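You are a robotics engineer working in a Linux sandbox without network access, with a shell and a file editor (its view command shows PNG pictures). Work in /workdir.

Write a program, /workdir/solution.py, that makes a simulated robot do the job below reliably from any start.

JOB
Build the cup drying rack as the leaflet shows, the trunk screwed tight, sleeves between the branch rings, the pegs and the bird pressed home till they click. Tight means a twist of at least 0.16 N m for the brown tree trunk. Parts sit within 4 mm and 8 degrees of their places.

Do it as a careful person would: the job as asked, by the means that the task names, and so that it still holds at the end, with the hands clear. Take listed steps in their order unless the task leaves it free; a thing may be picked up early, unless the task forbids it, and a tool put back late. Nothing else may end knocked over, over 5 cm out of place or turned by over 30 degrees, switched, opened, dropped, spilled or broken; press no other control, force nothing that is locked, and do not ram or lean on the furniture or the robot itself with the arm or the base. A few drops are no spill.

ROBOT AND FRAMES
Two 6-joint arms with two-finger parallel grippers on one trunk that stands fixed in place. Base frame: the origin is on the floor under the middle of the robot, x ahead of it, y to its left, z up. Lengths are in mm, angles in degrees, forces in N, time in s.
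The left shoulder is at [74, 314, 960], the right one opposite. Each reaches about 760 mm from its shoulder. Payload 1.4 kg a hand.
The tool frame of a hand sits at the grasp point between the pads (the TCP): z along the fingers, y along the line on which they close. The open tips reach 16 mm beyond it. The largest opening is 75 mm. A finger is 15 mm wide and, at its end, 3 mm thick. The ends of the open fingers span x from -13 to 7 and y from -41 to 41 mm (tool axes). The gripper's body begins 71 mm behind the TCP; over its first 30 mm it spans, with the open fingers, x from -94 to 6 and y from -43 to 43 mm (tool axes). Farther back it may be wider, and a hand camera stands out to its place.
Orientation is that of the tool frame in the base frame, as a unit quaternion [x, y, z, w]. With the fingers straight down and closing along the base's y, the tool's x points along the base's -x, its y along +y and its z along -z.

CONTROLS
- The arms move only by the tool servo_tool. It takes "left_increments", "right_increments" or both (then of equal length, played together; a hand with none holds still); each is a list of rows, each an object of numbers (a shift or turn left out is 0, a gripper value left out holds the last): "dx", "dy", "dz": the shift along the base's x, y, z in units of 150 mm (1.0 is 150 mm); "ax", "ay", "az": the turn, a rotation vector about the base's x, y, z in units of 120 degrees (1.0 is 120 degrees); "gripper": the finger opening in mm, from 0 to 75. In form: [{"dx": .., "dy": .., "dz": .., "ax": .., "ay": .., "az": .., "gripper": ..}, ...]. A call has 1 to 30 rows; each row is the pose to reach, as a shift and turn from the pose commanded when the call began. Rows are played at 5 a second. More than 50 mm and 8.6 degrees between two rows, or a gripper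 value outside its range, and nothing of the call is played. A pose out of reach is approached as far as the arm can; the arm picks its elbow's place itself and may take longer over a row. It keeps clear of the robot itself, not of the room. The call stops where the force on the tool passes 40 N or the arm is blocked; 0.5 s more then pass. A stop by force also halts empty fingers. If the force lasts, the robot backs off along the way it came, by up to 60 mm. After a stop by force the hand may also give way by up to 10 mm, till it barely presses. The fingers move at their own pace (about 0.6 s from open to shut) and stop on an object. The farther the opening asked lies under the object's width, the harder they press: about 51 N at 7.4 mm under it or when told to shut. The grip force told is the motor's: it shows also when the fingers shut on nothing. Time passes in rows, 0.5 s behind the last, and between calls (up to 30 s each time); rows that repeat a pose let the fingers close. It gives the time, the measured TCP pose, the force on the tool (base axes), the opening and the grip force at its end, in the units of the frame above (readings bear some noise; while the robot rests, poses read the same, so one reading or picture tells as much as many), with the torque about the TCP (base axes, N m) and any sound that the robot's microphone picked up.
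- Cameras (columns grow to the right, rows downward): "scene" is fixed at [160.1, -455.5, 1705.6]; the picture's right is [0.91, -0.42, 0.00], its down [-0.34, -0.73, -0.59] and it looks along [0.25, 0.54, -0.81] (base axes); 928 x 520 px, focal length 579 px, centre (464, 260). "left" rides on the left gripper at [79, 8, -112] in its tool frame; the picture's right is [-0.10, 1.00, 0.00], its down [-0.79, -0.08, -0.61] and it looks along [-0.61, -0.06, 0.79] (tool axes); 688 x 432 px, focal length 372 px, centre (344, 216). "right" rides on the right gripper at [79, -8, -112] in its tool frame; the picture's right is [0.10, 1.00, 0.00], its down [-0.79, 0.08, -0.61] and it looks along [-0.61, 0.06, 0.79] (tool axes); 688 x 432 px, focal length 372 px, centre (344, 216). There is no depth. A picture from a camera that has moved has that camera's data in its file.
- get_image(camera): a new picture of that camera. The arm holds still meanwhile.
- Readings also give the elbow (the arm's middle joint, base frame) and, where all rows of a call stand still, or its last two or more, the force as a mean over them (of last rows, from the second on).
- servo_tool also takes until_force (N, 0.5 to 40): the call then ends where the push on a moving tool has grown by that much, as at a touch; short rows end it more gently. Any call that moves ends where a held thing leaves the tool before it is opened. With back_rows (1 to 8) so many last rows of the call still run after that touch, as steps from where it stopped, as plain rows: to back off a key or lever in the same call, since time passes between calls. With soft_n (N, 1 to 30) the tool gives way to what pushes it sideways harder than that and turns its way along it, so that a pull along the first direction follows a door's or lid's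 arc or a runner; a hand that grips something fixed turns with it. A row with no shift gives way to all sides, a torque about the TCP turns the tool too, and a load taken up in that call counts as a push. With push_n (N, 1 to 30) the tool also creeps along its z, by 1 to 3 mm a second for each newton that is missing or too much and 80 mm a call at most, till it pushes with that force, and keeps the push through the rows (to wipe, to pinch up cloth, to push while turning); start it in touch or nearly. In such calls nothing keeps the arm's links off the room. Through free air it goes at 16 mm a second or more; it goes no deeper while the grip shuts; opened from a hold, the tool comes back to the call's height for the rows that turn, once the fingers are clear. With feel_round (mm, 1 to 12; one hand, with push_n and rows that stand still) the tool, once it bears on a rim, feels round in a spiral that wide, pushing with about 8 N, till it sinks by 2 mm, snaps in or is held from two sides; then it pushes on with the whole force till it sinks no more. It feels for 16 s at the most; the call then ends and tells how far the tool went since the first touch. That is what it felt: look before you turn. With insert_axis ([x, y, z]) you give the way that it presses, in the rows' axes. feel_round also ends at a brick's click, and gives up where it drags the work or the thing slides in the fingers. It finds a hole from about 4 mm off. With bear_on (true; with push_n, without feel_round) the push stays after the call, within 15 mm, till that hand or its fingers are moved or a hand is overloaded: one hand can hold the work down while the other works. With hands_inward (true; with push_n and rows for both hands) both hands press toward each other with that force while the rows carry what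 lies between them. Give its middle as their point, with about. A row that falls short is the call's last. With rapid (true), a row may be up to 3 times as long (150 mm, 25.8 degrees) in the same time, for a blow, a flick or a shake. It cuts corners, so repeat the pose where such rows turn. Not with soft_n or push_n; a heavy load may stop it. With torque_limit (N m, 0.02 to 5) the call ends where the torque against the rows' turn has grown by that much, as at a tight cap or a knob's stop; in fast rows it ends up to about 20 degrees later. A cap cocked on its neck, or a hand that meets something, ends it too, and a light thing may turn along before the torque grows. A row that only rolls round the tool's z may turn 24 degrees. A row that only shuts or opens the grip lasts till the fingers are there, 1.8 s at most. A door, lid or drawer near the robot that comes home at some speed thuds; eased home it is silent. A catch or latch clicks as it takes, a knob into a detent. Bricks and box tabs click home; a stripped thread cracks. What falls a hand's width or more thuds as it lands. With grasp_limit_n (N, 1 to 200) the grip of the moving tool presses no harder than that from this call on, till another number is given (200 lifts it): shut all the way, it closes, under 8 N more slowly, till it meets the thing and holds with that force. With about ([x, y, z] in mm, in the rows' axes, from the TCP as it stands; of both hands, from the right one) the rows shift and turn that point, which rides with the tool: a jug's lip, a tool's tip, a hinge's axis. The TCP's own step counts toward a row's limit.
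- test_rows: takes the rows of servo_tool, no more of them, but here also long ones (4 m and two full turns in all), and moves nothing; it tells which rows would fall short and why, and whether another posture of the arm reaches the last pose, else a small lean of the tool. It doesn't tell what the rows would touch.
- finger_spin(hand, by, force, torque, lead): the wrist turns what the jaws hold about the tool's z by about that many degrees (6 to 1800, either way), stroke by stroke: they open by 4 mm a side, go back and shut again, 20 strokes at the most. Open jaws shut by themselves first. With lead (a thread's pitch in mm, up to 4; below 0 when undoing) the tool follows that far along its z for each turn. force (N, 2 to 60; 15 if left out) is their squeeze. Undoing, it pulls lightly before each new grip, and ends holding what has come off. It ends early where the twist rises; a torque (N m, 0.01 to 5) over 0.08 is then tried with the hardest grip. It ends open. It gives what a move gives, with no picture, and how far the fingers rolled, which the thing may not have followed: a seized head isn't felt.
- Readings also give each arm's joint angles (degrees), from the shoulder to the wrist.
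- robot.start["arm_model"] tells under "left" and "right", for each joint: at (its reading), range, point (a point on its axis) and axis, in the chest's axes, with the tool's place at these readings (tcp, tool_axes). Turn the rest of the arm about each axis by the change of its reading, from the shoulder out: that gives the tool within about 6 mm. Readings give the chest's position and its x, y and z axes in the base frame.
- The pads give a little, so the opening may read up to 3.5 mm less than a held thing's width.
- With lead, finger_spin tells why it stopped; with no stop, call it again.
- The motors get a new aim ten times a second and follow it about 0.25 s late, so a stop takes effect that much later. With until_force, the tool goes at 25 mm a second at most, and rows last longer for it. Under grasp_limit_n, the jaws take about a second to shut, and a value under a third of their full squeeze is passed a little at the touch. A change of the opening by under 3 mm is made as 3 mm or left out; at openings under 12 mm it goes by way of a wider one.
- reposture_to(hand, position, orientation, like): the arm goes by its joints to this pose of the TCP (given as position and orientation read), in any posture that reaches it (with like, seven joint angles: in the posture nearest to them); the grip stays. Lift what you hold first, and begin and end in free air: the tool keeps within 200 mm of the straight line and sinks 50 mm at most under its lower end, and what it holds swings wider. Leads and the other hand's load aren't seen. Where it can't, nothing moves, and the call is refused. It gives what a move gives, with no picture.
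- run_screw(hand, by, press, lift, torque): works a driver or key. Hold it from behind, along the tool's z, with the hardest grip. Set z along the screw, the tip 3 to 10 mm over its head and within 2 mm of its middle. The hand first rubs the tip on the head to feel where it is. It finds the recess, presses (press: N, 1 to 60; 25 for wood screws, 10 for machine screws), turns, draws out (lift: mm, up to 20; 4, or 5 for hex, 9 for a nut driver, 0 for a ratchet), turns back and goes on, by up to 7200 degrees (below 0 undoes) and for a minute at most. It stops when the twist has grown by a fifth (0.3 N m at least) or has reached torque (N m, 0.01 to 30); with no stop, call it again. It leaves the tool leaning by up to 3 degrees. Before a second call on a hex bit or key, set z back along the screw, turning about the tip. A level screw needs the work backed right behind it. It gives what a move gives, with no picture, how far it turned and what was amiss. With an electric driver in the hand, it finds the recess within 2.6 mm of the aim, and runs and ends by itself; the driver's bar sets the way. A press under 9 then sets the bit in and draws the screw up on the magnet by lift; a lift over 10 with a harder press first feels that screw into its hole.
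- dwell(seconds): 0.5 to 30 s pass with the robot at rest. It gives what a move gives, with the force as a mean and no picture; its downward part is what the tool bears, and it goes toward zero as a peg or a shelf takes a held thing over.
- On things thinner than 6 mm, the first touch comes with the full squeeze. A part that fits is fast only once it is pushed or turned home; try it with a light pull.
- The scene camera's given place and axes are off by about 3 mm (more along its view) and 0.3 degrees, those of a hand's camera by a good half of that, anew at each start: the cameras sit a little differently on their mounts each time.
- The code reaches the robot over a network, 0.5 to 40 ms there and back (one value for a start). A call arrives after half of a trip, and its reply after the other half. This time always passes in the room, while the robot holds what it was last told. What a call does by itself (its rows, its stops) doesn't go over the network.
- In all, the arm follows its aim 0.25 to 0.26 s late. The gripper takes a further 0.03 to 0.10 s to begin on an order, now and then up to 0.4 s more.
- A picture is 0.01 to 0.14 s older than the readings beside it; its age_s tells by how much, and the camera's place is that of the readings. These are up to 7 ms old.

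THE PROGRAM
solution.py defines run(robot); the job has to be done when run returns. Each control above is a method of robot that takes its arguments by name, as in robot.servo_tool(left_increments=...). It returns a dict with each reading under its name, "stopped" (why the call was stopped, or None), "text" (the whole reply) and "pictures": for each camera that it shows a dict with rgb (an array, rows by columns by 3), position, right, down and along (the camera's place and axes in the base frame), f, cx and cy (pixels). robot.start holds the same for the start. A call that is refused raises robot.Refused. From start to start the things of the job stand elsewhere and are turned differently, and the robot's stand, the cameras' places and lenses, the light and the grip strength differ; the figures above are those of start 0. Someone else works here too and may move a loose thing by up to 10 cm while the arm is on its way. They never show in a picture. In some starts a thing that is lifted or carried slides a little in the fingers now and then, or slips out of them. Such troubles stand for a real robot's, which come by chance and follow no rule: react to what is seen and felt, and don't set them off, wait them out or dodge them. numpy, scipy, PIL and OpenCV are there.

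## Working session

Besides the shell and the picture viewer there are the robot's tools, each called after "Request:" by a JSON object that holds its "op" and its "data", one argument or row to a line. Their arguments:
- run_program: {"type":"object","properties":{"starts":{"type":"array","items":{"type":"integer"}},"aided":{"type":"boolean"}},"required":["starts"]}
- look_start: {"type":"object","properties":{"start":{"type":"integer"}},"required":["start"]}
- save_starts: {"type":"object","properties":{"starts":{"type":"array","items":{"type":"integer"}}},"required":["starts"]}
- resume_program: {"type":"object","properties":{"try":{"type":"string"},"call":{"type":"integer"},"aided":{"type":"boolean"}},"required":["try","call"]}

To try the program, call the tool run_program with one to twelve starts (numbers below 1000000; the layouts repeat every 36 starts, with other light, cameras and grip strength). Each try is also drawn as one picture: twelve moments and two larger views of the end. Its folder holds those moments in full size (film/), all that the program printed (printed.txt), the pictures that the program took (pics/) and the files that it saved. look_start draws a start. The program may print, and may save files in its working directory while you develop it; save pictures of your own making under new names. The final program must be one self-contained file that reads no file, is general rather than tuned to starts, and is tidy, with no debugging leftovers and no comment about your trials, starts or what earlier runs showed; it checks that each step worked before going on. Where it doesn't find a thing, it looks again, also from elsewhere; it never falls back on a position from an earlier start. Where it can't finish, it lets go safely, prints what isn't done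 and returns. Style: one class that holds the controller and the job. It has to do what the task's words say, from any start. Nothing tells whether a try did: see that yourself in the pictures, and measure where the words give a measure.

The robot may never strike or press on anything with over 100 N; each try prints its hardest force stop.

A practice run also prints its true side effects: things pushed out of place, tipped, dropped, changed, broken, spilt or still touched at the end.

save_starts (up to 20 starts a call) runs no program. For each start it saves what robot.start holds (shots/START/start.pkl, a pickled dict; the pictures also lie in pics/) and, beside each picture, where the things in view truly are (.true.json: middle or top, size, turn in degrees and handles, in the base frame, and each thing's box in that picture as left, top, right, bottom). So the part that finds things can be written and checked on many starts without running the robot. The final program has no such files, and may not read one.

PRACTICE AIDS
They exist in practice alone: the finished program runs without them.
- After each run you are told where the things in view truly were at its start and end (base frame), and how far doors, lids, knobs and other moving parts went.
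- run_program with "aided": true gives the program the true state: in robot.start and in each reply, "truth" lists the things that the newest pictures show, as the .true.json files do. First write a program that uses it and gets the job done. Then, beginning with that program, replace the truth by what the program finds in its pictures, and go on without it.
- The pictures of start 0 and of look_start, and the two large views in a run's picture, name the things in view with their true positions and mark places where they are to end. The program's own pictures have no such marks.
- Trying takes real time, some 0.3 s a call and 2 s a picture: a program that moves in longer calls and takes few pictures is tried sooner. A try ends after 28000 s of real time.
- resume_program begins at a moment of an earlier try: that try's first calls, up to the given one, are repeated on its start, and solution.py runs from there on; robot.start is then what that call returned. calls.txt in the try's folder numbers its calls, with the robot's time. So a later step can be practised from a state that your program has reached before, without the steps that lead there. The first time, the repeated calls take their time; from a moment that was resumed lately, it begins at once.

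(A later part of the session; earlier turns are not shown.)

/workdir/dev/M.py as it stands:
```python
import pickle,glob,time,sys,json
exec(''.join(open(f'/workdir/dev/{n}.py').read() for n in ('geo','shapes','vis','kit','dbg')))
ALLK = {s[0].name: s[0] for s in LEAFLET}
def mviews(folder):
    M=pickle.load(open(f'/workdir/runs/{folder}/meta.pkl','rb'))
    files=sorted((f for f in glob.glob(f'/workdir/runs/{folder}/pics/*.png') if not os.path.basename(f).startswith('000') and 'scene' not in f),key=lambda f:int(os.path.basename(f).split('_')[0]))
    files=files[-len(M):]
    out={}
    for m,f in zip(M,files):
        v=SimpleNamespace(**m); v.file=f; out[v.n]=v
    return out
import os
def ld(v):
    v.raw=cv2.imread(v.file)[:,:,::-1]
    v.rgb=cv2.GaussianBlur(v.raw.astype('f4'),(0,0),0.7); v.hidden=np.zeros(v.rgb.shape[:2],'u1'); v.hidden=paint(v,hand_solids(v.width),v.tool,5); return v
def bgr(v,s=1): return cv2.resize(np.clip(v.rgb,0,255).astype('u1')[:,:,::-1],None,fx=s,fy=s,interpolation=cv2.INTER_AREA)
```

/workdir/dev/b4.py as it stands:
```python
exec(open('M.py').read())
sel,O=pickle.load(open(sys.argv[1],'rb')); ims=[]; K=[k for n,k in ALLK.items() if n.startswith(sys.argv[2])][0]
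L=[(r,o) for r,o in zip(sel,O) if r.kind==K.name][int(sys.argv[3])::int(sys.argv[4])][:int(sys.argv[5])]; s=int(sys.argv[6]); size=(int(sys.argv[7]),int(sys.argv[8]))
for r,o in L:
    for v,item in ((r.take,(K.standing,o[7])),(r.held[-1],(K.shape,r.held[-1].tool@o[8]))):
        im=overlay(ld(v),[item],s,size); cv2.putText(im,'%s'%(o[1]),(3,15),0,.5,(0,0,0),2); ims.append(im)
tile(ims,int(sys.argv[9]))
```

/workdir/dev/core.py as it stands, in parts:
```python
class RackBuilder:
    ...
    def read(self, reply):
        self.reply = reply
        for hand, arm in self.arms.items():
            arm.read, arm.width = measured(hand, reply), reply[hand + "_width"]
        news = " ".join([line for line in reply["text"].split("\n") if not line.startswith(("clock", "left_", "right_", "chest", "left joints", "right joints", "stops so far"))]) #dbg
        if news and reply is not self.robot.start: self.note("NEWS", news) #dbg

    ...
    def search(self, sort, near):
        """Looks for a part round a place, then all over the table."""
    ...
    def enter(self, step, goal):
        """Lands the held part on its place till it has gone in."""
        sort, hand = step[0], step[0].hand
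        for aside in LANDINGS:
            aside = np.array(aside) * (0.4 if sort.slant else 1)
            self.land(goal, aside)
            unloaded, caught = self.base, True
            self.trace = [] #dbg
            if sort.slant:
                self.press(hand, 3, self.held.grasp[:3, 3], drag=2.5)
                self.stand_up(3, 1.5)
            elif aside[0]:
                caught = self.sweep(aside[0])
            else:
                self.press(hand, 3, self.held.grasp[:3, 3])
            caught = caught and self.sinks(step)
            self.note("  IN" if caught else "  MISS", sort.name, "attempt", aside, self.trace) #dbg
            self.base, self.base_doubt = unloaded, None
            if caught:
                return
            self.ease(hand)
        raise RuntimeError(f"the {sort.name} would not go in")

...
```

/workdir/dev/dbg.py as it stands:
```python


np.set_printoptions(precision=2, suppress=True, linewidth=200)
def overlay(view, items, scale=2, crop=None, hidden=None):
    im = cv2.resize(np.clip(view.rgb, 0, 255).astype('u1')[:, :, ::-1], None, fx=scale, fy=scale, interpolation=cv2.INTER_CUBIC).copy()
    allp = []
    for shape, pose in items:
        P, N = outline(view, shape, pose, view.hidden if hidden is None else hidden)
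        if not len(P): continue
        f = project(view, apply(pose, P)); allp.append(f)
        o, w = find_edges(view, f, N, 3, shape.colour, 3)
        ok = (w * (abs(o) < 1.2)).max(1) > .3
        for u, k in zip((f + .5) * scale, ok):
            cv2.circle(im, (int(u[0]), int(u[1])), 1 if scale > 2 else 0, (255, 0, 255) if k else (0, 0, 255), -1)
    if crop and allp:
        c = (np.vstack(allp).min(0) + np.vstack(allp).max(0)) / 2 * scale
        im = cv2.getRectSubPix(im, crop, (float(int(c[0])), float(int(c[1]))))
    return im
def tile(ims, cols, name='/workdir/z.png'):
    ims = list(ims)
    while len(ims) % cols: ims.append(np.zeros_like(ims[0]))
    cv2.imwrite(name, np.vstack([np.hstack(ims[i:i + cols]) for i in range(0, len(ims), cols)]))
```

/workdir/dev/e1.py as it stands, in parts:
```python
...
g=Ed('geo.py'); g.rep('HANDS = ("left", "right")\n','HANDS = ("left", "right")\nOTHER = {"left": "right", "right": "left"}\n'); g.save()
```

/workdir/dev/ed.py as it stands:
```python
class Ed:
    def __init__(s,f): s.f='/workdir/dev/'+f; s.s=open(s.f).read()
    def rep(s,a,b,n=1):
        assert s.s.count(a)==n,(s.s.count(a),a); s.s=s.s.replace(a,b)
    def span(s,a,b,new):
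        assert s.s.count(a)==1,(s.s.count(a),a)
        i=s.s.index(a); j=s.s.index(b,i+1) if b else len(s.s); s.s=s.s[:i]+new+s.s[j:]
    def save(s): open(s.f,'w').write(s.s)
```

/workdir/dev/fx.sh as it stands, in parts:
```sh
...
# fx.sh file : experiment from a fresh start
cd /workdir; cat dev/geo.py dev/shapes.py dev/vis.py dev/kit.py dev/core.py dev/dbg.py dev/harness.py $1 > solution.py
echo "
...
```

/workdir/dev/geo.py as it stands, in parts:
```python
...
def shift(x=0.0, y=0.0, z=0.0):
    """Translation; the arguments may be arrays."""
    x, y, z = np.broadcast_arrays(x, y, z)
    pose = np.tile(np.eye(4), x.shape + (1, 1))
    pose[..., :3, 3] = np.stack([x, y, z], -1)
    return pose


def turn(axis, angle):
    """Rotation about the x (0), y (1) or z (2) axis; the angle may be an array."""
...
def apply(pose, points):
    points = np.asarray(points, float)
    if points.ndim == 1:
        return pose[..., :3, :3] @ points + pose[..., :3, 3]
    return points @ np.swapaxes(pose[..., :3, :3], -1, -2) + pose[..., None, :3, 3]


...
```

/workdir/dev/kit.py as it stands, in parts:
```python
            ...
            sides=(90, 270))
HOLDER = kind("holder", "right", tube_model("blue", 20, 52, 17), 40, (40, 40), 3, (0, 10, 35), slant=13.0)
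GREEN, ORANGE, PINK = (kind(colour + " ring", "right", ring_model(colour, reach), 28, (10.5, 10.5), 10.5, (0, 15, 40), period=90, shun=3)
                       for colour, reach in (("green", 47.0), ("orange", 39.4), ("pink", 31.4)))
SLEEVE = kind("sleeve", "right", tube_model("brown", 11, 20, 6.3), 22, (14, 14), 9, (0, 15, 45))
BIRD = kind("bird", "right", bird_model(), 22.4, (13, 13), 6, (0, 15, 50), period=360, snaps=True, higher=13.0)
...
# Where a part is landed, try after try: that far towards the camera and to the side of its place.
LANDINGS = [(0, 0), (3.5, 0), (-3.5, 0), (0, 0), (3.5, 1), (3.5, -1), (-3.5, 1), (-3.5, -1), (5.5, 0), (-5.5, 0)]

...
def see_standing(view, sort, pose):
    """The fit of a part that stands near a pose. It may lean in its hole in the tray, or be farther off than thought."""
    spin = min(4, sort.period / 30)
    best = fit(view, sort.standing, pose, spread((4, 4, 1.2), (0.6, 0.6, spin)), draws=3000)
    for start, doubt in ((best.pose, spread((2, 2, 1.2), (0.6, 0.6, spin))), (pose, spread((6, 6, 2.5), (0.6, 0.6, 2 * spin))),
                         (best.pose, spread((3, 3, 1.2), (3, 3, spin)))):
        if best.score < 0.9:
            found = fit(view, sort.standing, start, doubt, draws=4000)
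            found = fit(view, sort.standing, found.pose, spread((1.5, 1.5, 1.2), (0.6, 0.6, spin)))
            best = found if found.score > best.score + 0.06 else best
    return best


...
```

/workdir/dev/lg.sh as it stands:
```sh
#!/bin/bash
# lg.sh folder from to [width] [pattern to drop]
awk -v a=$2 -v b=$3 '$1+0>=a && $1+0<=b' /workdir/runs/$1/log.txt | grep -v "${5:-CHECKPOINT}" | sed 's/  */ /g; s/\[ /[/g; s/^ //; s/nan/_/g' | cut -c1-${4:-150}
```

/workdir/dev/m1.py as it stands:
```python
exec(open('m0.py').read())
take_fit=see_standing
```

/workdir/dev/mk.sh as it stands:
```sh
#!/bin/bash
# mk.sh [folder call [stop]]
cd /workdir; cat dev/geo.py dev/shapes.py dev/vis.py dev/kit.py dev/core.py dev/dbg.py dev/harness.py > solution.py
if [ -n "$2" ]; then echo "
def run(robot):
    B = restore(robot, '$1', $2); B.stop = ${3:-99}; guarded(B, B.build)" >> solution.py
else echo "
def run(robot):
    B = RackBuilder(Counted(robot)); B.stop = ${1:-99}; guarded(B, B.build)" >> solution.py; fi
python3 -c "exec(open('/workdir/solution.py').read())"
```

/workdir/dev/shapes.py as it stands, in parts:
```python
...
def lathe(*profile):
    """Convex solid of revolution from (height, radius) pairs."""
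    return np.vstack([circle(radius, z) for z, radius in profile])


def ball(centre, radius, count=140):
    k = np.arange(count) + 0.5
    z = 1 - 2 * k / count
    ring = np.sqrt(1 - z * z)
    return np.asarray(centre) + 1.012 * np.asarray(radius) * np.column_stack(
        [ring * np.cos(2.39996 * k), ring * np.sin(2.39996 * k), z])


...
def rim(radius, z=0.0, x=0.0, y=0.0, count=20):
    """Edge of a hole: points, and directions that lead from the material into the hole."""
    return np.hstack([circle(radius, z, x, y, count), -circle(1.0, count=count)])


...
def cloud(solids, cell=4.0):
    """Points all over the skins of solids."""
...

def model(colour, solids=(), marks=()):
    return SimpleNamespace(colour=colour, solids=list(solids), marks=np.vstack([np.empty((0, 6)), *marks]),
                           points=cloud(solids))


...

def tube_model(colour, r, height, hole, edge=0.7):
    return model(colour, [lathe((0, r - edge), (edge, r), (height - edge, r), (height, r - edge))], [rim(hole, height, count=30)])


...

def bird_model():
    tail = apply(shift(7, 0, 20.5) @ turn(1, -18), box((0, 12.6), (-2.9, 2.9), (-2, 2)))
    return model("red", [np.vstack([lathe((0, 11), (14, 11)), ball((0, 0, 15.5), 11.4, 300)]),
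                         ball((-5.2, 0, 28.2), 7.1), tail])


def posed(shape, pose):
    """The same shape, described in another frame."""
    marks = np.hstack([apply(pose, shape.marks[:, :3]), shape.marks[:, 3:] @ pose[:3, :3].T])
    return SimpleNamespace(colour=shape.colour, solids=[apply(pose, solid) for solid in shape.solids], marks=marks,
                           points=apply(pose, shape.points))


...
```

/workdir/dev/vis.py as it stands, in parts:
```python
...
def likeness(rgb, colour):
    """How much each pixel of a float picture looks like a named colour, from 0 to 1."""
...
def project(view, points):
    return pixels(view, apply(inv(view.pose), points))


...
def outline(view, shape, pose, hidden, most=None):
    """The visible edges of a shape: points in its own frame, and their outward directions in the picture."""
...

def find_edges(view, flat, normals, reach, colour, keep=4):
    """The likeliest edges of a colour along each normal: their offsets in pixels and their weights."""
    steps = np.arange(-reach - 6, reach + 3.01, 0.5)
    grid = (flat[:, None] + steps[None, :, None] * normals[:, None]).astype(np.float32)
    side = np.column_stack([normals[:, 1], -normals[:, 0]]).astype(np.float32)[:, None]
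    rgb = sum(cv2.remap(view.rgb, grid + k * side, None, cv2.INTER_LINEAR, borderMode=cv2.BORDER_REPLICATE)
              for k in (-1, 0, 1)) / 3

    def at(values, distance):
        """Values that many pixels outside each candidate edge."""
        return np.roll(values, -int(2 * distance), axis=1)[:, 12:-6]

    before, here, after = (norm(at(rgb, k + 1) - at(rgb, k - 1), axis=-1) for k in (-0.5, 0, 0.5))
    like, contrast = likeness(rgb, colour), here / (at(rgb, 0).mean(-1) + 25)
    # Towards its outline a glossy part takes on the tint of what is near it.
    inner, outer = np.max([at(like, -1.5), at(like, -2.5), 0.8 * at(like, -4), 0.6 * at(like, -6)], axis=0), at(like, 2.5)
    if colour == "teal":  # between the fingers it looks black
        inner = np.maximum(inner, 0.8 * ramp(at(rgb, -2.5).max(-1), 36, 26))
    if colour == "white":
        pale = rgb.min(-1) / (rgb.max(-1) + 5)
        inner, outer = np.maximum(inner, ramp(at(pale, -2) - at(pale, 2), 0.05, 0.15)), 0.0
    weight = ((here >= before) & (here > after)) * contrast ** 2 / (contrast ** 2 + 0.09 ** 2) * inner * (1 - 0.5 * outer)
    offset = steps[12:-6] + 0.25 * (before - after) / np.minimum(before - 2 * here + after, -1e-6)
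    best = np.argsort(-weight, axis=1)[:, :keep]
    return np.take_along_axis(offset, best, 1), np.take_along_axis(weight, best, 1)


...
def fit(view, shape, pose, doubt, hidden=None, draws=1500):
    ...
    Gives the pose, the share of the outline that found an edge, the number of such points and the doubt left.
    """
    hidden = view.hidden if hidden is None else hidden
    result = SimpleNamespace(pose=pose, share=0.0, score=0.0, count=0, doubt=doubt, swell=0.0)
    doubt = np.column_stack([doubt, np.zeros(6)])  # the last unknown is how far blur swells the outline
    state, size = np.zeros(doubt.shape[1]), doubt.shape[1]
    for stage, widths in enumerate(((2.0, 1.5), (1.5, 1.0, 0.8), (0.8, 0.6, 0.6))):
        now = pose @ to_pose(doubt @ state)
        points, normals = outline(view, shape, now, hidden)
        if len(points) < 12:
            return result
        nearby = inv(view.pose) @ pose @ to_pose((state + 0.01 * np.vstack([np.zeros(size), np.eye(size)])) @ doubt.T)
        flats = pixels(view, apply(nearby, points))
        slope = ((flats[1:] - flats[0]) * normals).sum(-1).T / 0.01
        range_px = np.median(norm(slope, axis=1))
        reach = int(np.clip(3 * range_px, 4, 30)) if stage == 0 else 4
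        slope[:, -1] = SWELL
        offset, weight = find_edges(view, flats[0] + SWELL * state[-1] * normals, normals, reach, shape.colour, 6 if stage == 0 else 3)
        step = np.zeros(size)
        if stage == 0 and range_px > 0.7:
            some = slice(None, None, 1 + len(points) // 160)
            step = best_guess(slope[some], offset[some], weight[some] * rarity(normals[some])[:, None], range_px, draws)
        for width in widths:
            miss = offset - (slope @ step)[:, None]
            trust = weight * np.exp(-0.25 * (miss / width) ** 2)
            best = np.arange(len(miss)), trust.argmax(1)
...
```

View /workdir/z.png

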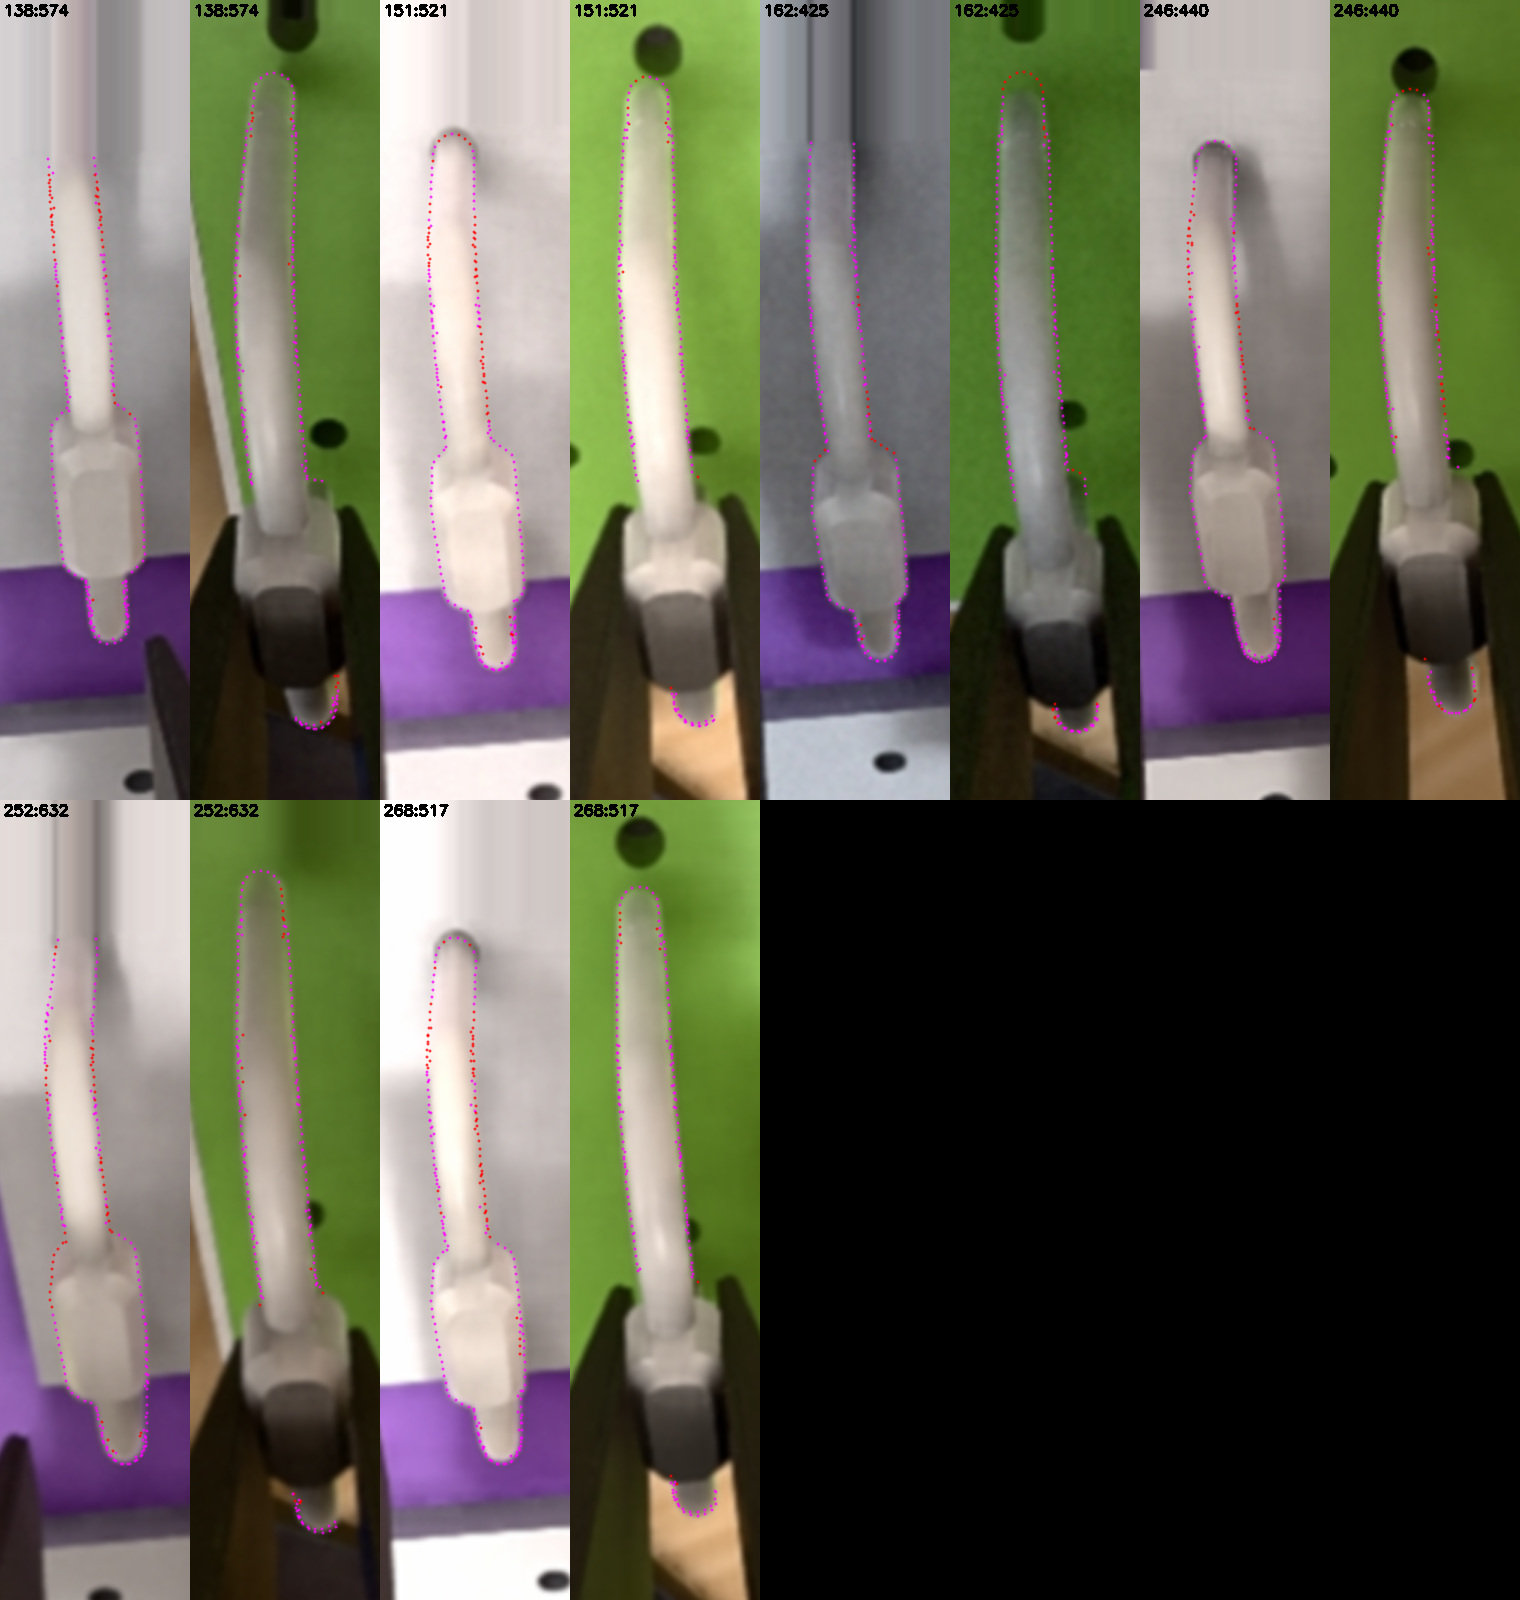

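```bash
cd /workdir/dev; python3 - <<'E'
exec(open('ed.py').read())
e=Ed('shapes.py')
e.rep('''def tube_model(colour, r, height, hole, edge=0.7):
    return model(colour, [lathe((0, r - edge), (edge, r), (height - edge, r), (height, r - edge))], [rim(hole, height, count=30)])''','''def tube_model(colour, r, height, hole, chamfer, edge=0.6):
    wall = lathe((0, r - edge), (edge, r), (height - edge, r), (height, r - edge))
    return model(colour, [wall], [rim(hole, height - chamfer, count=30)])''')
e.save()
e=Ed('kit.py')
e.rep('tube_model("blue", 20, 52, 17)','tube_model("blue", 20, 52, 17, 0.0)')
e.rep('tube_model("brown", 11, 20, 6.3)','tube_model("brown", 11, 20, 6.4, 1.25)')
e.rep('if best.score < 0.9:','if best.score < 0.8:')
e.rep('best.score + 0.06','best.score + 0.12')
e.rep('LANDINGS = [(0, 0), (3.5, 0), (-3.5, 0), (0, 0), (3.5, 1), (3.5, -1), (-3.5, 1), (-3.5, -1), (5.5, 0), (-5.5, 0)]','LANDINGS = [(0.5, 0), (4, 0), (-3, 0), (0.5, 0), (4, 1), (4, -1), (-3, 1), (-3, -1), (6, 0), (-5, 0)]')
e.save()
e=Ed('core.py')
e.rep('elif aside[0]:','elif abs(aside[0]) > 2:')
e.save()
E
python3 b2.py m1.py hoop,sleeve,bird | cut -c1-200; python3 b4.py b2out.pkl bird 0 1 15 3 270 300 6
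```

```text
bird 15 take share [0.88 0.89 0.95] held [0.88 0.91 0.94] t 0.5
hoop 88 take share [0.67 0.72 0.81] held [0.78 0.85 0.91] t 1.8
   err x mean 1.05 sd 0.70 |x| [0.3 0.7 1.1 1.7] y sd 0.36 worst [('162:425', np.float64(3.9), 2), ('164:438', np.float64(3.6), 1), ('239:520', np.float64(2.9), 1), ('145:398', np.float64(2.3), 1), ('
sleeve 42 take share [0.81 0.97 1.  ] held [0.85 0.88 0.93] t 0.7
```

View /workdir/z.png

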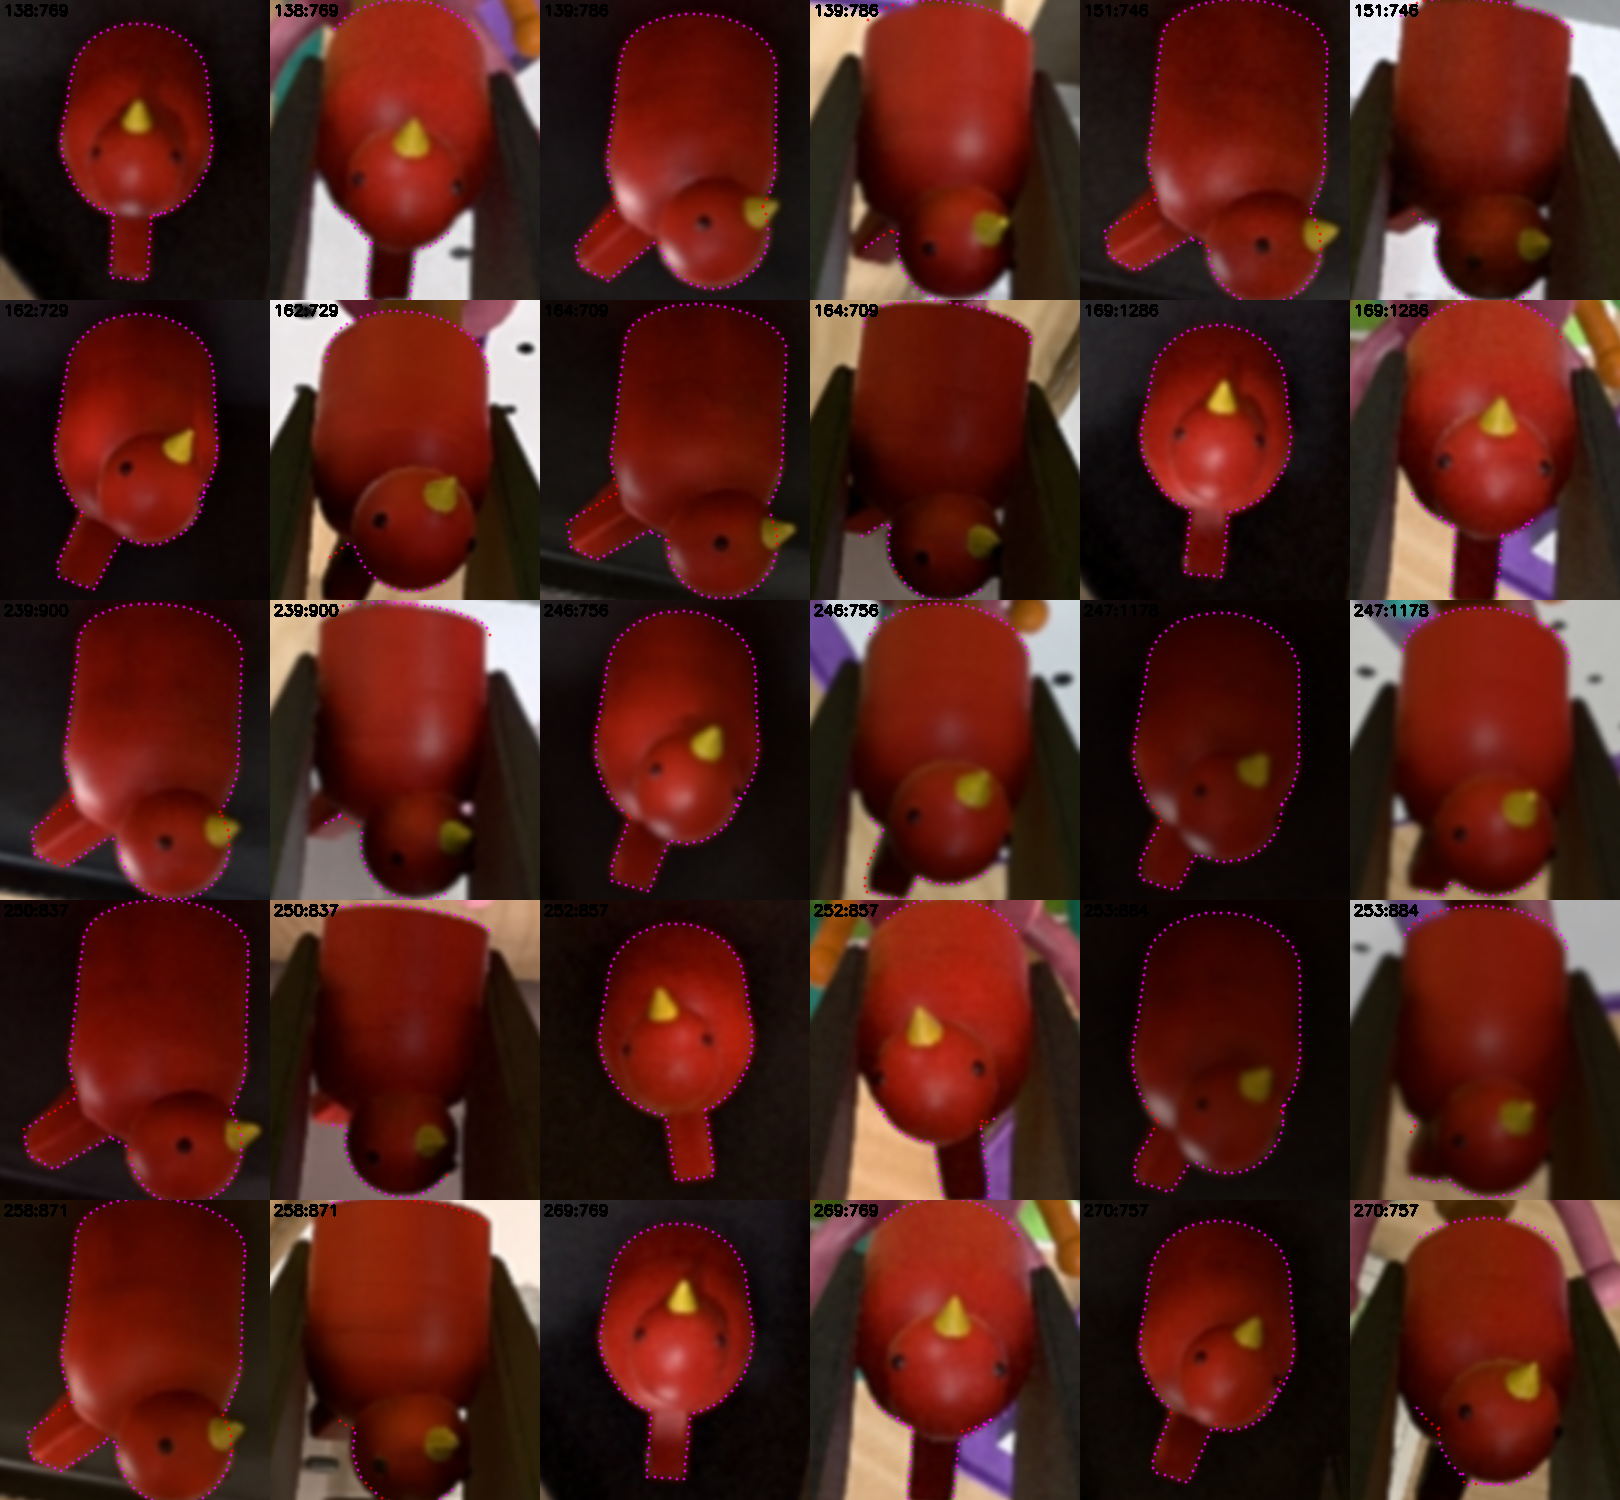

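```bash
cd /workdir/dev; python3 - <<'E'
exec(open('ed.py').read())
e=Ed('shapes.py')
e.rep('''def model(colour, solids=(), marks=()):
    return SimpleNamespace(colour=colour, solids=list(solids), marks=np.vstack([np.empty((0, 6)), *marks]),
                           points=cloud(solids))''','''def model(colour, solids=(), marks=(), insets=()):
    """A shape: its solids, edges marked on it, and small shapes of other colours that belong to it."""
    return SimpleNamespace(colour=colour, solids=list(solids), marks=np.vstack([np.empty((0, 6)), *marks]),
                           insets=list(insets), points=cloud(solids))''')
e.rep('''def bird_model():
''','''def bird_model(root=11.7, length=5.0, r=2.0, z=28.0, dip=0.0):
    beak = apply(shift(-root, 0, z) @ turn(1, -90 - dip), lathe((0, r), (length, 0.2)))
''')
e.rep('''ball((-5.2, 0, 28.2), 7.1), tail])''','''ball((-5.2, 0, 28.2), 7.1), tail], insets=[model("yellow", [beak])])''')
e.rep('''                           points=apply(pose, shape.points))''','''                           insets=[], points=apply(pose, shape.points))''')
e.save()
e=Ed('vis.py')
e.rep('''        points, normals = outline(view, shape, now, hidden)
        if len(points) < 12:
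            return result
''','''        outlines = [outline(view, piece, now, hidden) for piece in [shape] + shape.insets]
        points, normals = map(np.vstack, zip(*outlines))
        if len(points) < 12:
            return result
        colours = np.repeat([piece.colour for piece in [shape] + shape.insets], [len(some) for some, _ in outlines])
''')
e.rep('''normals, reach, shape.colour, 6 if stage == 0 else 3)''','''normals, reach, colours, 6 if stage == 0 else 3)''')
e.rep('''def find_edges(view, flat, normals, reach, colour, keep=4):
    """The likeliest edges of a colour along each normal: their offsets in pixels and their weights."""''','''def find_edges(view, flat, normals, reach, colours, keep):
    """The likeliest edges along each normal, of that point's colour: their offsets in pixels and their weights."""''')
e.rep('''    like, contrast = likeness(rgb, colour), here / (at(rgb, 0).mean(-1) + 25)
''','''    like = sum(likeness(rgb, colour) * (colours == colour)[:, None] for colour in np.unique(colours))
    colour, contrast = colours[0], here / (at(rgb, 0).mean(-1) + 25)
''')
e.save()
e=Ed('dbg.py')
e.rep("    for shape, pose in items:","    for shape, pose in [(p, pose) for s, pose in items for p in [s] + s.insets]:")
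e.rep("find_edges(view, f, N, 3, shape.colour, 3)","find_edges(view, f, N, 3, np.repeat(shape.colour, len(f)), 3)")
e.save()
E
cat > b8.py <<'E'
exec(open('M.py').read())
from scipy.optimize import minimize
sel,O=pickle.load(open('b2out.pkl','rb'))
L=[(ld(r.take),o[7]) for r,o in zip(sel,O) if r.kind=='bird']
for v,p in L:
    v.like=likeness(v.rgb,'yellow'); c=project(v,apply(p,(-13,0,28))).astype(int); v.win=np.s_[c[1]-20:c[1]+20,c[0]-20:c[0]+20]; v.c=c
    h=cv2.cvtColor(v.rgb,cv2.COLOR_RGB2HSV)[v.win]; g=v.rgb[v.win][...,1]; v.m=np.clip((g-np.percentile(g,70))/(np.percentile(g[v.like[v.win]>.5],50)-np.percentile(g,70)),0,1)*(cv2.dilate((v.like[v.win]>.3).astype('u1'),np.ones((5,5)))>0)
def cost(x):
    beak=apply(shift(-x[0],0,x[3])@turn(1,-90-x[4]*10),lathe((0,x[2]),(x[1],.2))); t=0
    for v,p in L:
        m=np.zeros((320,320),'u1'); cv2.fillConvexPoly(m,cv2.convexHull(np.round(8*8*(project(v,apply(p,beak))-v.c+20.44)).astype('i4')),255,shift=3)
        t+=((cv2.GaussianBlur(cv2.resize(m,(40,40),interpolation=cv2.INTER_AREA)/255.,(0,0),1)-v.m)**2).sum()
    return t
r=minimize(cost,[11.7,5,2,28,0],method='Powell',options=dict(xtol=.02)); print(r.x,r.fun,cost([11.7,5,2,28,0]))
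E
python3 b8.py
```

```text
[12.16  3.91  1.95 27.94  0.24] 45.97247141354484 124.16575840784729
```

```bash
cd /workdir/dev; python3 - <<'E'
exec(open('ed.py').read())
e=Ed('shapes.py')
e.rep('''def bird_model(root=11.7, length=5.0, r=2.0, z=28.0, dip=0.0):
    beak = apply(shift(-root, 0, z) @ turn(1, -90 - dip), lathe((0, r), (length, 0.2)))
''','''def bird_model():
    beak = apply(shift(-12.1, 0, 28) @ turn(1, -90), lathe((0, 2.0), (4, 0.2)))
''')
e.save()
E
python3 b2.py m1.py bird | cut -c1-200; python3 b4.py b2out.pkl bird 1 2 7 3 270 300 6; ./lg.sh 042_start70 755 800 170 lined
```

```text
bird 15 take share [0.89 0.91 0.96] held [0.74 0.92 0.96] t 0.7
757 seen 0.95/96 [2.2 -0.3 -0.6 0.1 -0.5 -0.6]
762 grip 21.1 off [1.1 -2.5 0.6 0.7 0.1 -0.2] moved [-0.3 2.2 -0. ]
765 lifted held 0.69/38 w0.86 SLID by [3.2 0.6 -6.5 -7.5 11.4 20.2] sw -0.4
765 enter margin 4.2 [45. 15. 94. 43. 3. 18.]
767 at [16.3 33.5 201.1] lean 0.6 held 0.88/44 by [0.9 -0.1 -0.3 -0.1 0.1 -1.5] sw -0.5 base 1.00/17 tru 0.00/0 gre 0.96/72 sle 0.00/0 ora 0.91/107 sle 0.94/31 pin 0.86/2
771 at [15.6 39.4 181.7] lean 0.8 held 0.84/42 by [-0.1 0.1 0. -0. 0.1 1. ] sw -0.4 base 0.93/25 tru 0.00/0 gre 0.92/113 sle 1.00/19 ora 0.92/198 sle 0.97/35 pin 0.86/240
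777 at [14.8 36.3 181. ] lean 0.6 held 0.88/45 by [-0. -0.2 0. -0.1 0. -1. ] sw -0.4 base 1.00/16 tru 0.00/0 gre 0.94/117 sle 1.00/27 ora 0.91/195 sle 0.97/34 pin 0.88/24
778 dropped [13.9 36.4 166.8]
781 at [14.4 35.4 164.9] lean 2.8 held 0.90/45 by [-0.1 -0.1 0. -0.1 0. 0.5] sw -0.4 base 0.96/25 tru 0.00/0 gre 0.91/204 sle 1.00/32 ora 0.84/179 sle 1.00/37 pin 0.91/14
781 IN bird attempt 0 bias [-0.5 0.5 -7.1] True
782 pressed 18 [12.5 34.9 163.2]
783 pressed 24 [7. 34.9 152. ]
784 pressed 30 [4.6 35.6 147.1]
784 TROUBLE the bird did not click
784 CHECKPOINT trouble t=1326
789 search base 1.00 85 [362.16 -33.01 765.4 0.16 0.51 33.8 ]
793 set down [456.2 -360.3 745.5] [456. -358.2 749. ]
795 plan bird [456. -360. 749.] worth 16.4 margin 3.2
795 take bird [456. -360. 749.] tilt 10 z 19 [-8. 42. 97. 31. -1. -8.]
797 seen 0.07/7 [0.6 9.7 0.1 0. 0. -0. ]
```

View /workdir/z.png

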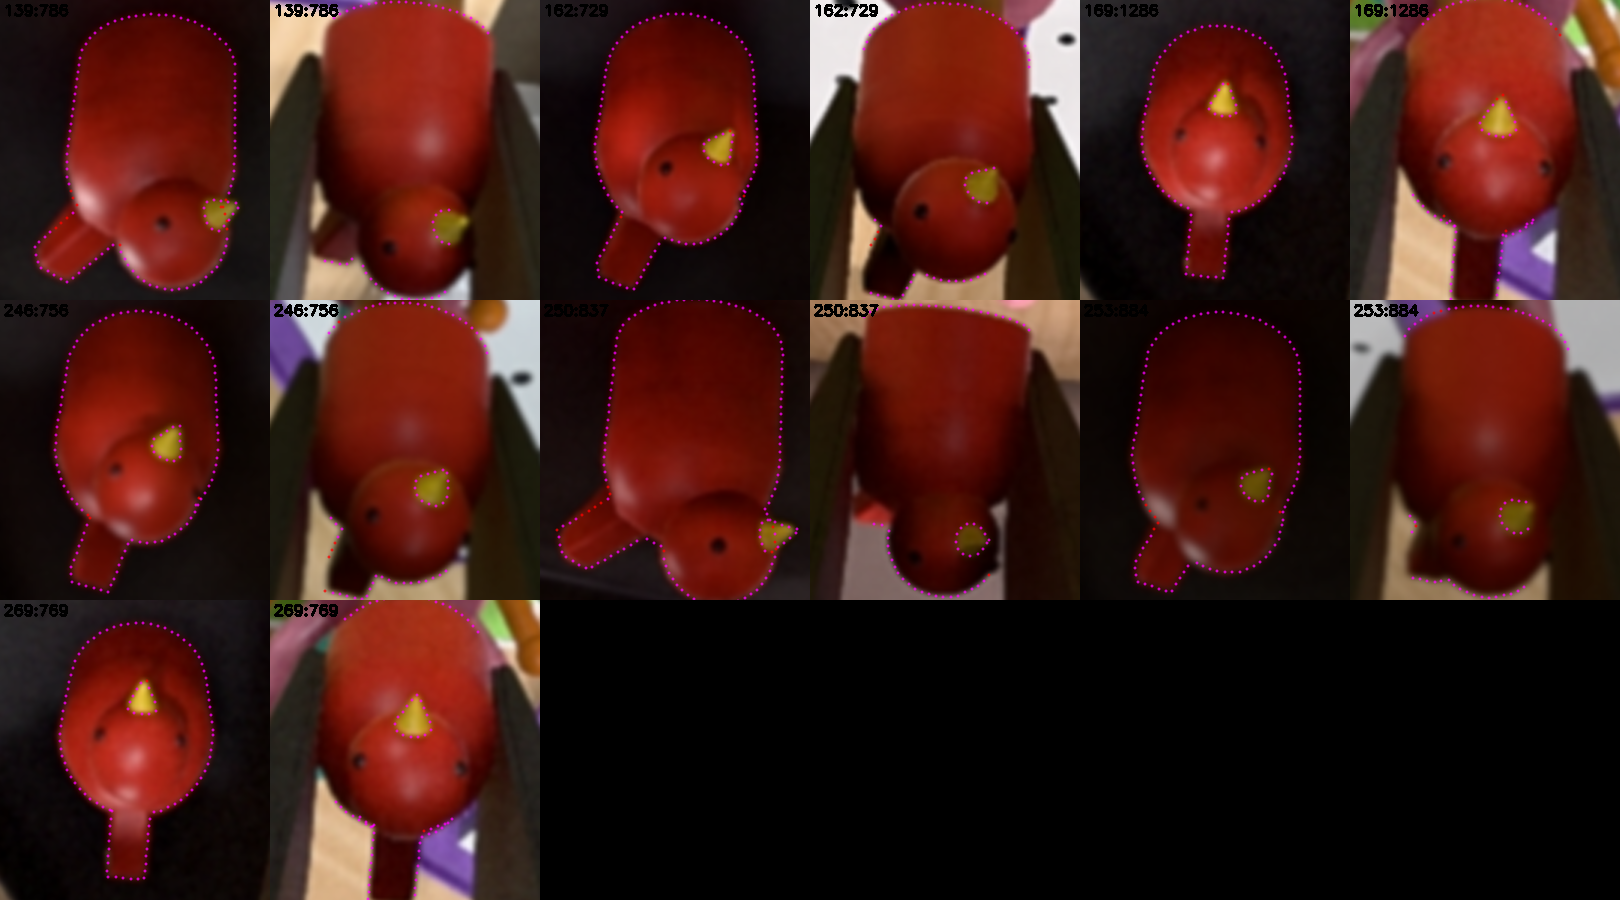

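```bash
cd /workdir; cat > dev/st.py <<'E'
import sys,glob,re,numpy as np,collections
np.set_printoptions(precision=1,suppress=True,linewidth=200)
D=collections.defaultdict(list); C=collections.defaultdict(list)
for pat in sys.argv[1:]:
  for f in glob.glob(f'/workdir/runs/{pat}_start*/log.txt'):
    k=0
    for l in open(f):
        if ' MISS ' in l: k+=1
        m=re.search(r' IN (.*) attempt',l)
        if m: D[m[1]].append(k); k=0
        m=re.search(r' CHECK (\D*) ([\d.]+)/(\d+) \[(.*?)\] lean (\S+) yaw (\S+)',l)
        if m: C[m[1]].append([float(m[2]),*map(float,m[4].split()),float(m[5]),float(m[6])])
for k,v in D.items():
    print('%-12s misses'%k,np.bincount(v),end=' ')
    if k in C: c=np.array(C[k]); print('| check share %.2f min %.2f z %.1f..%.1f lean<%.1f'%(c[:,0].mean(),c[:,0].min(),c[:,3].min(),c[:,3].max(),c[:,4].max()),end='')
    print()
E
dev/mk.sh
```

```text
(no output)
```

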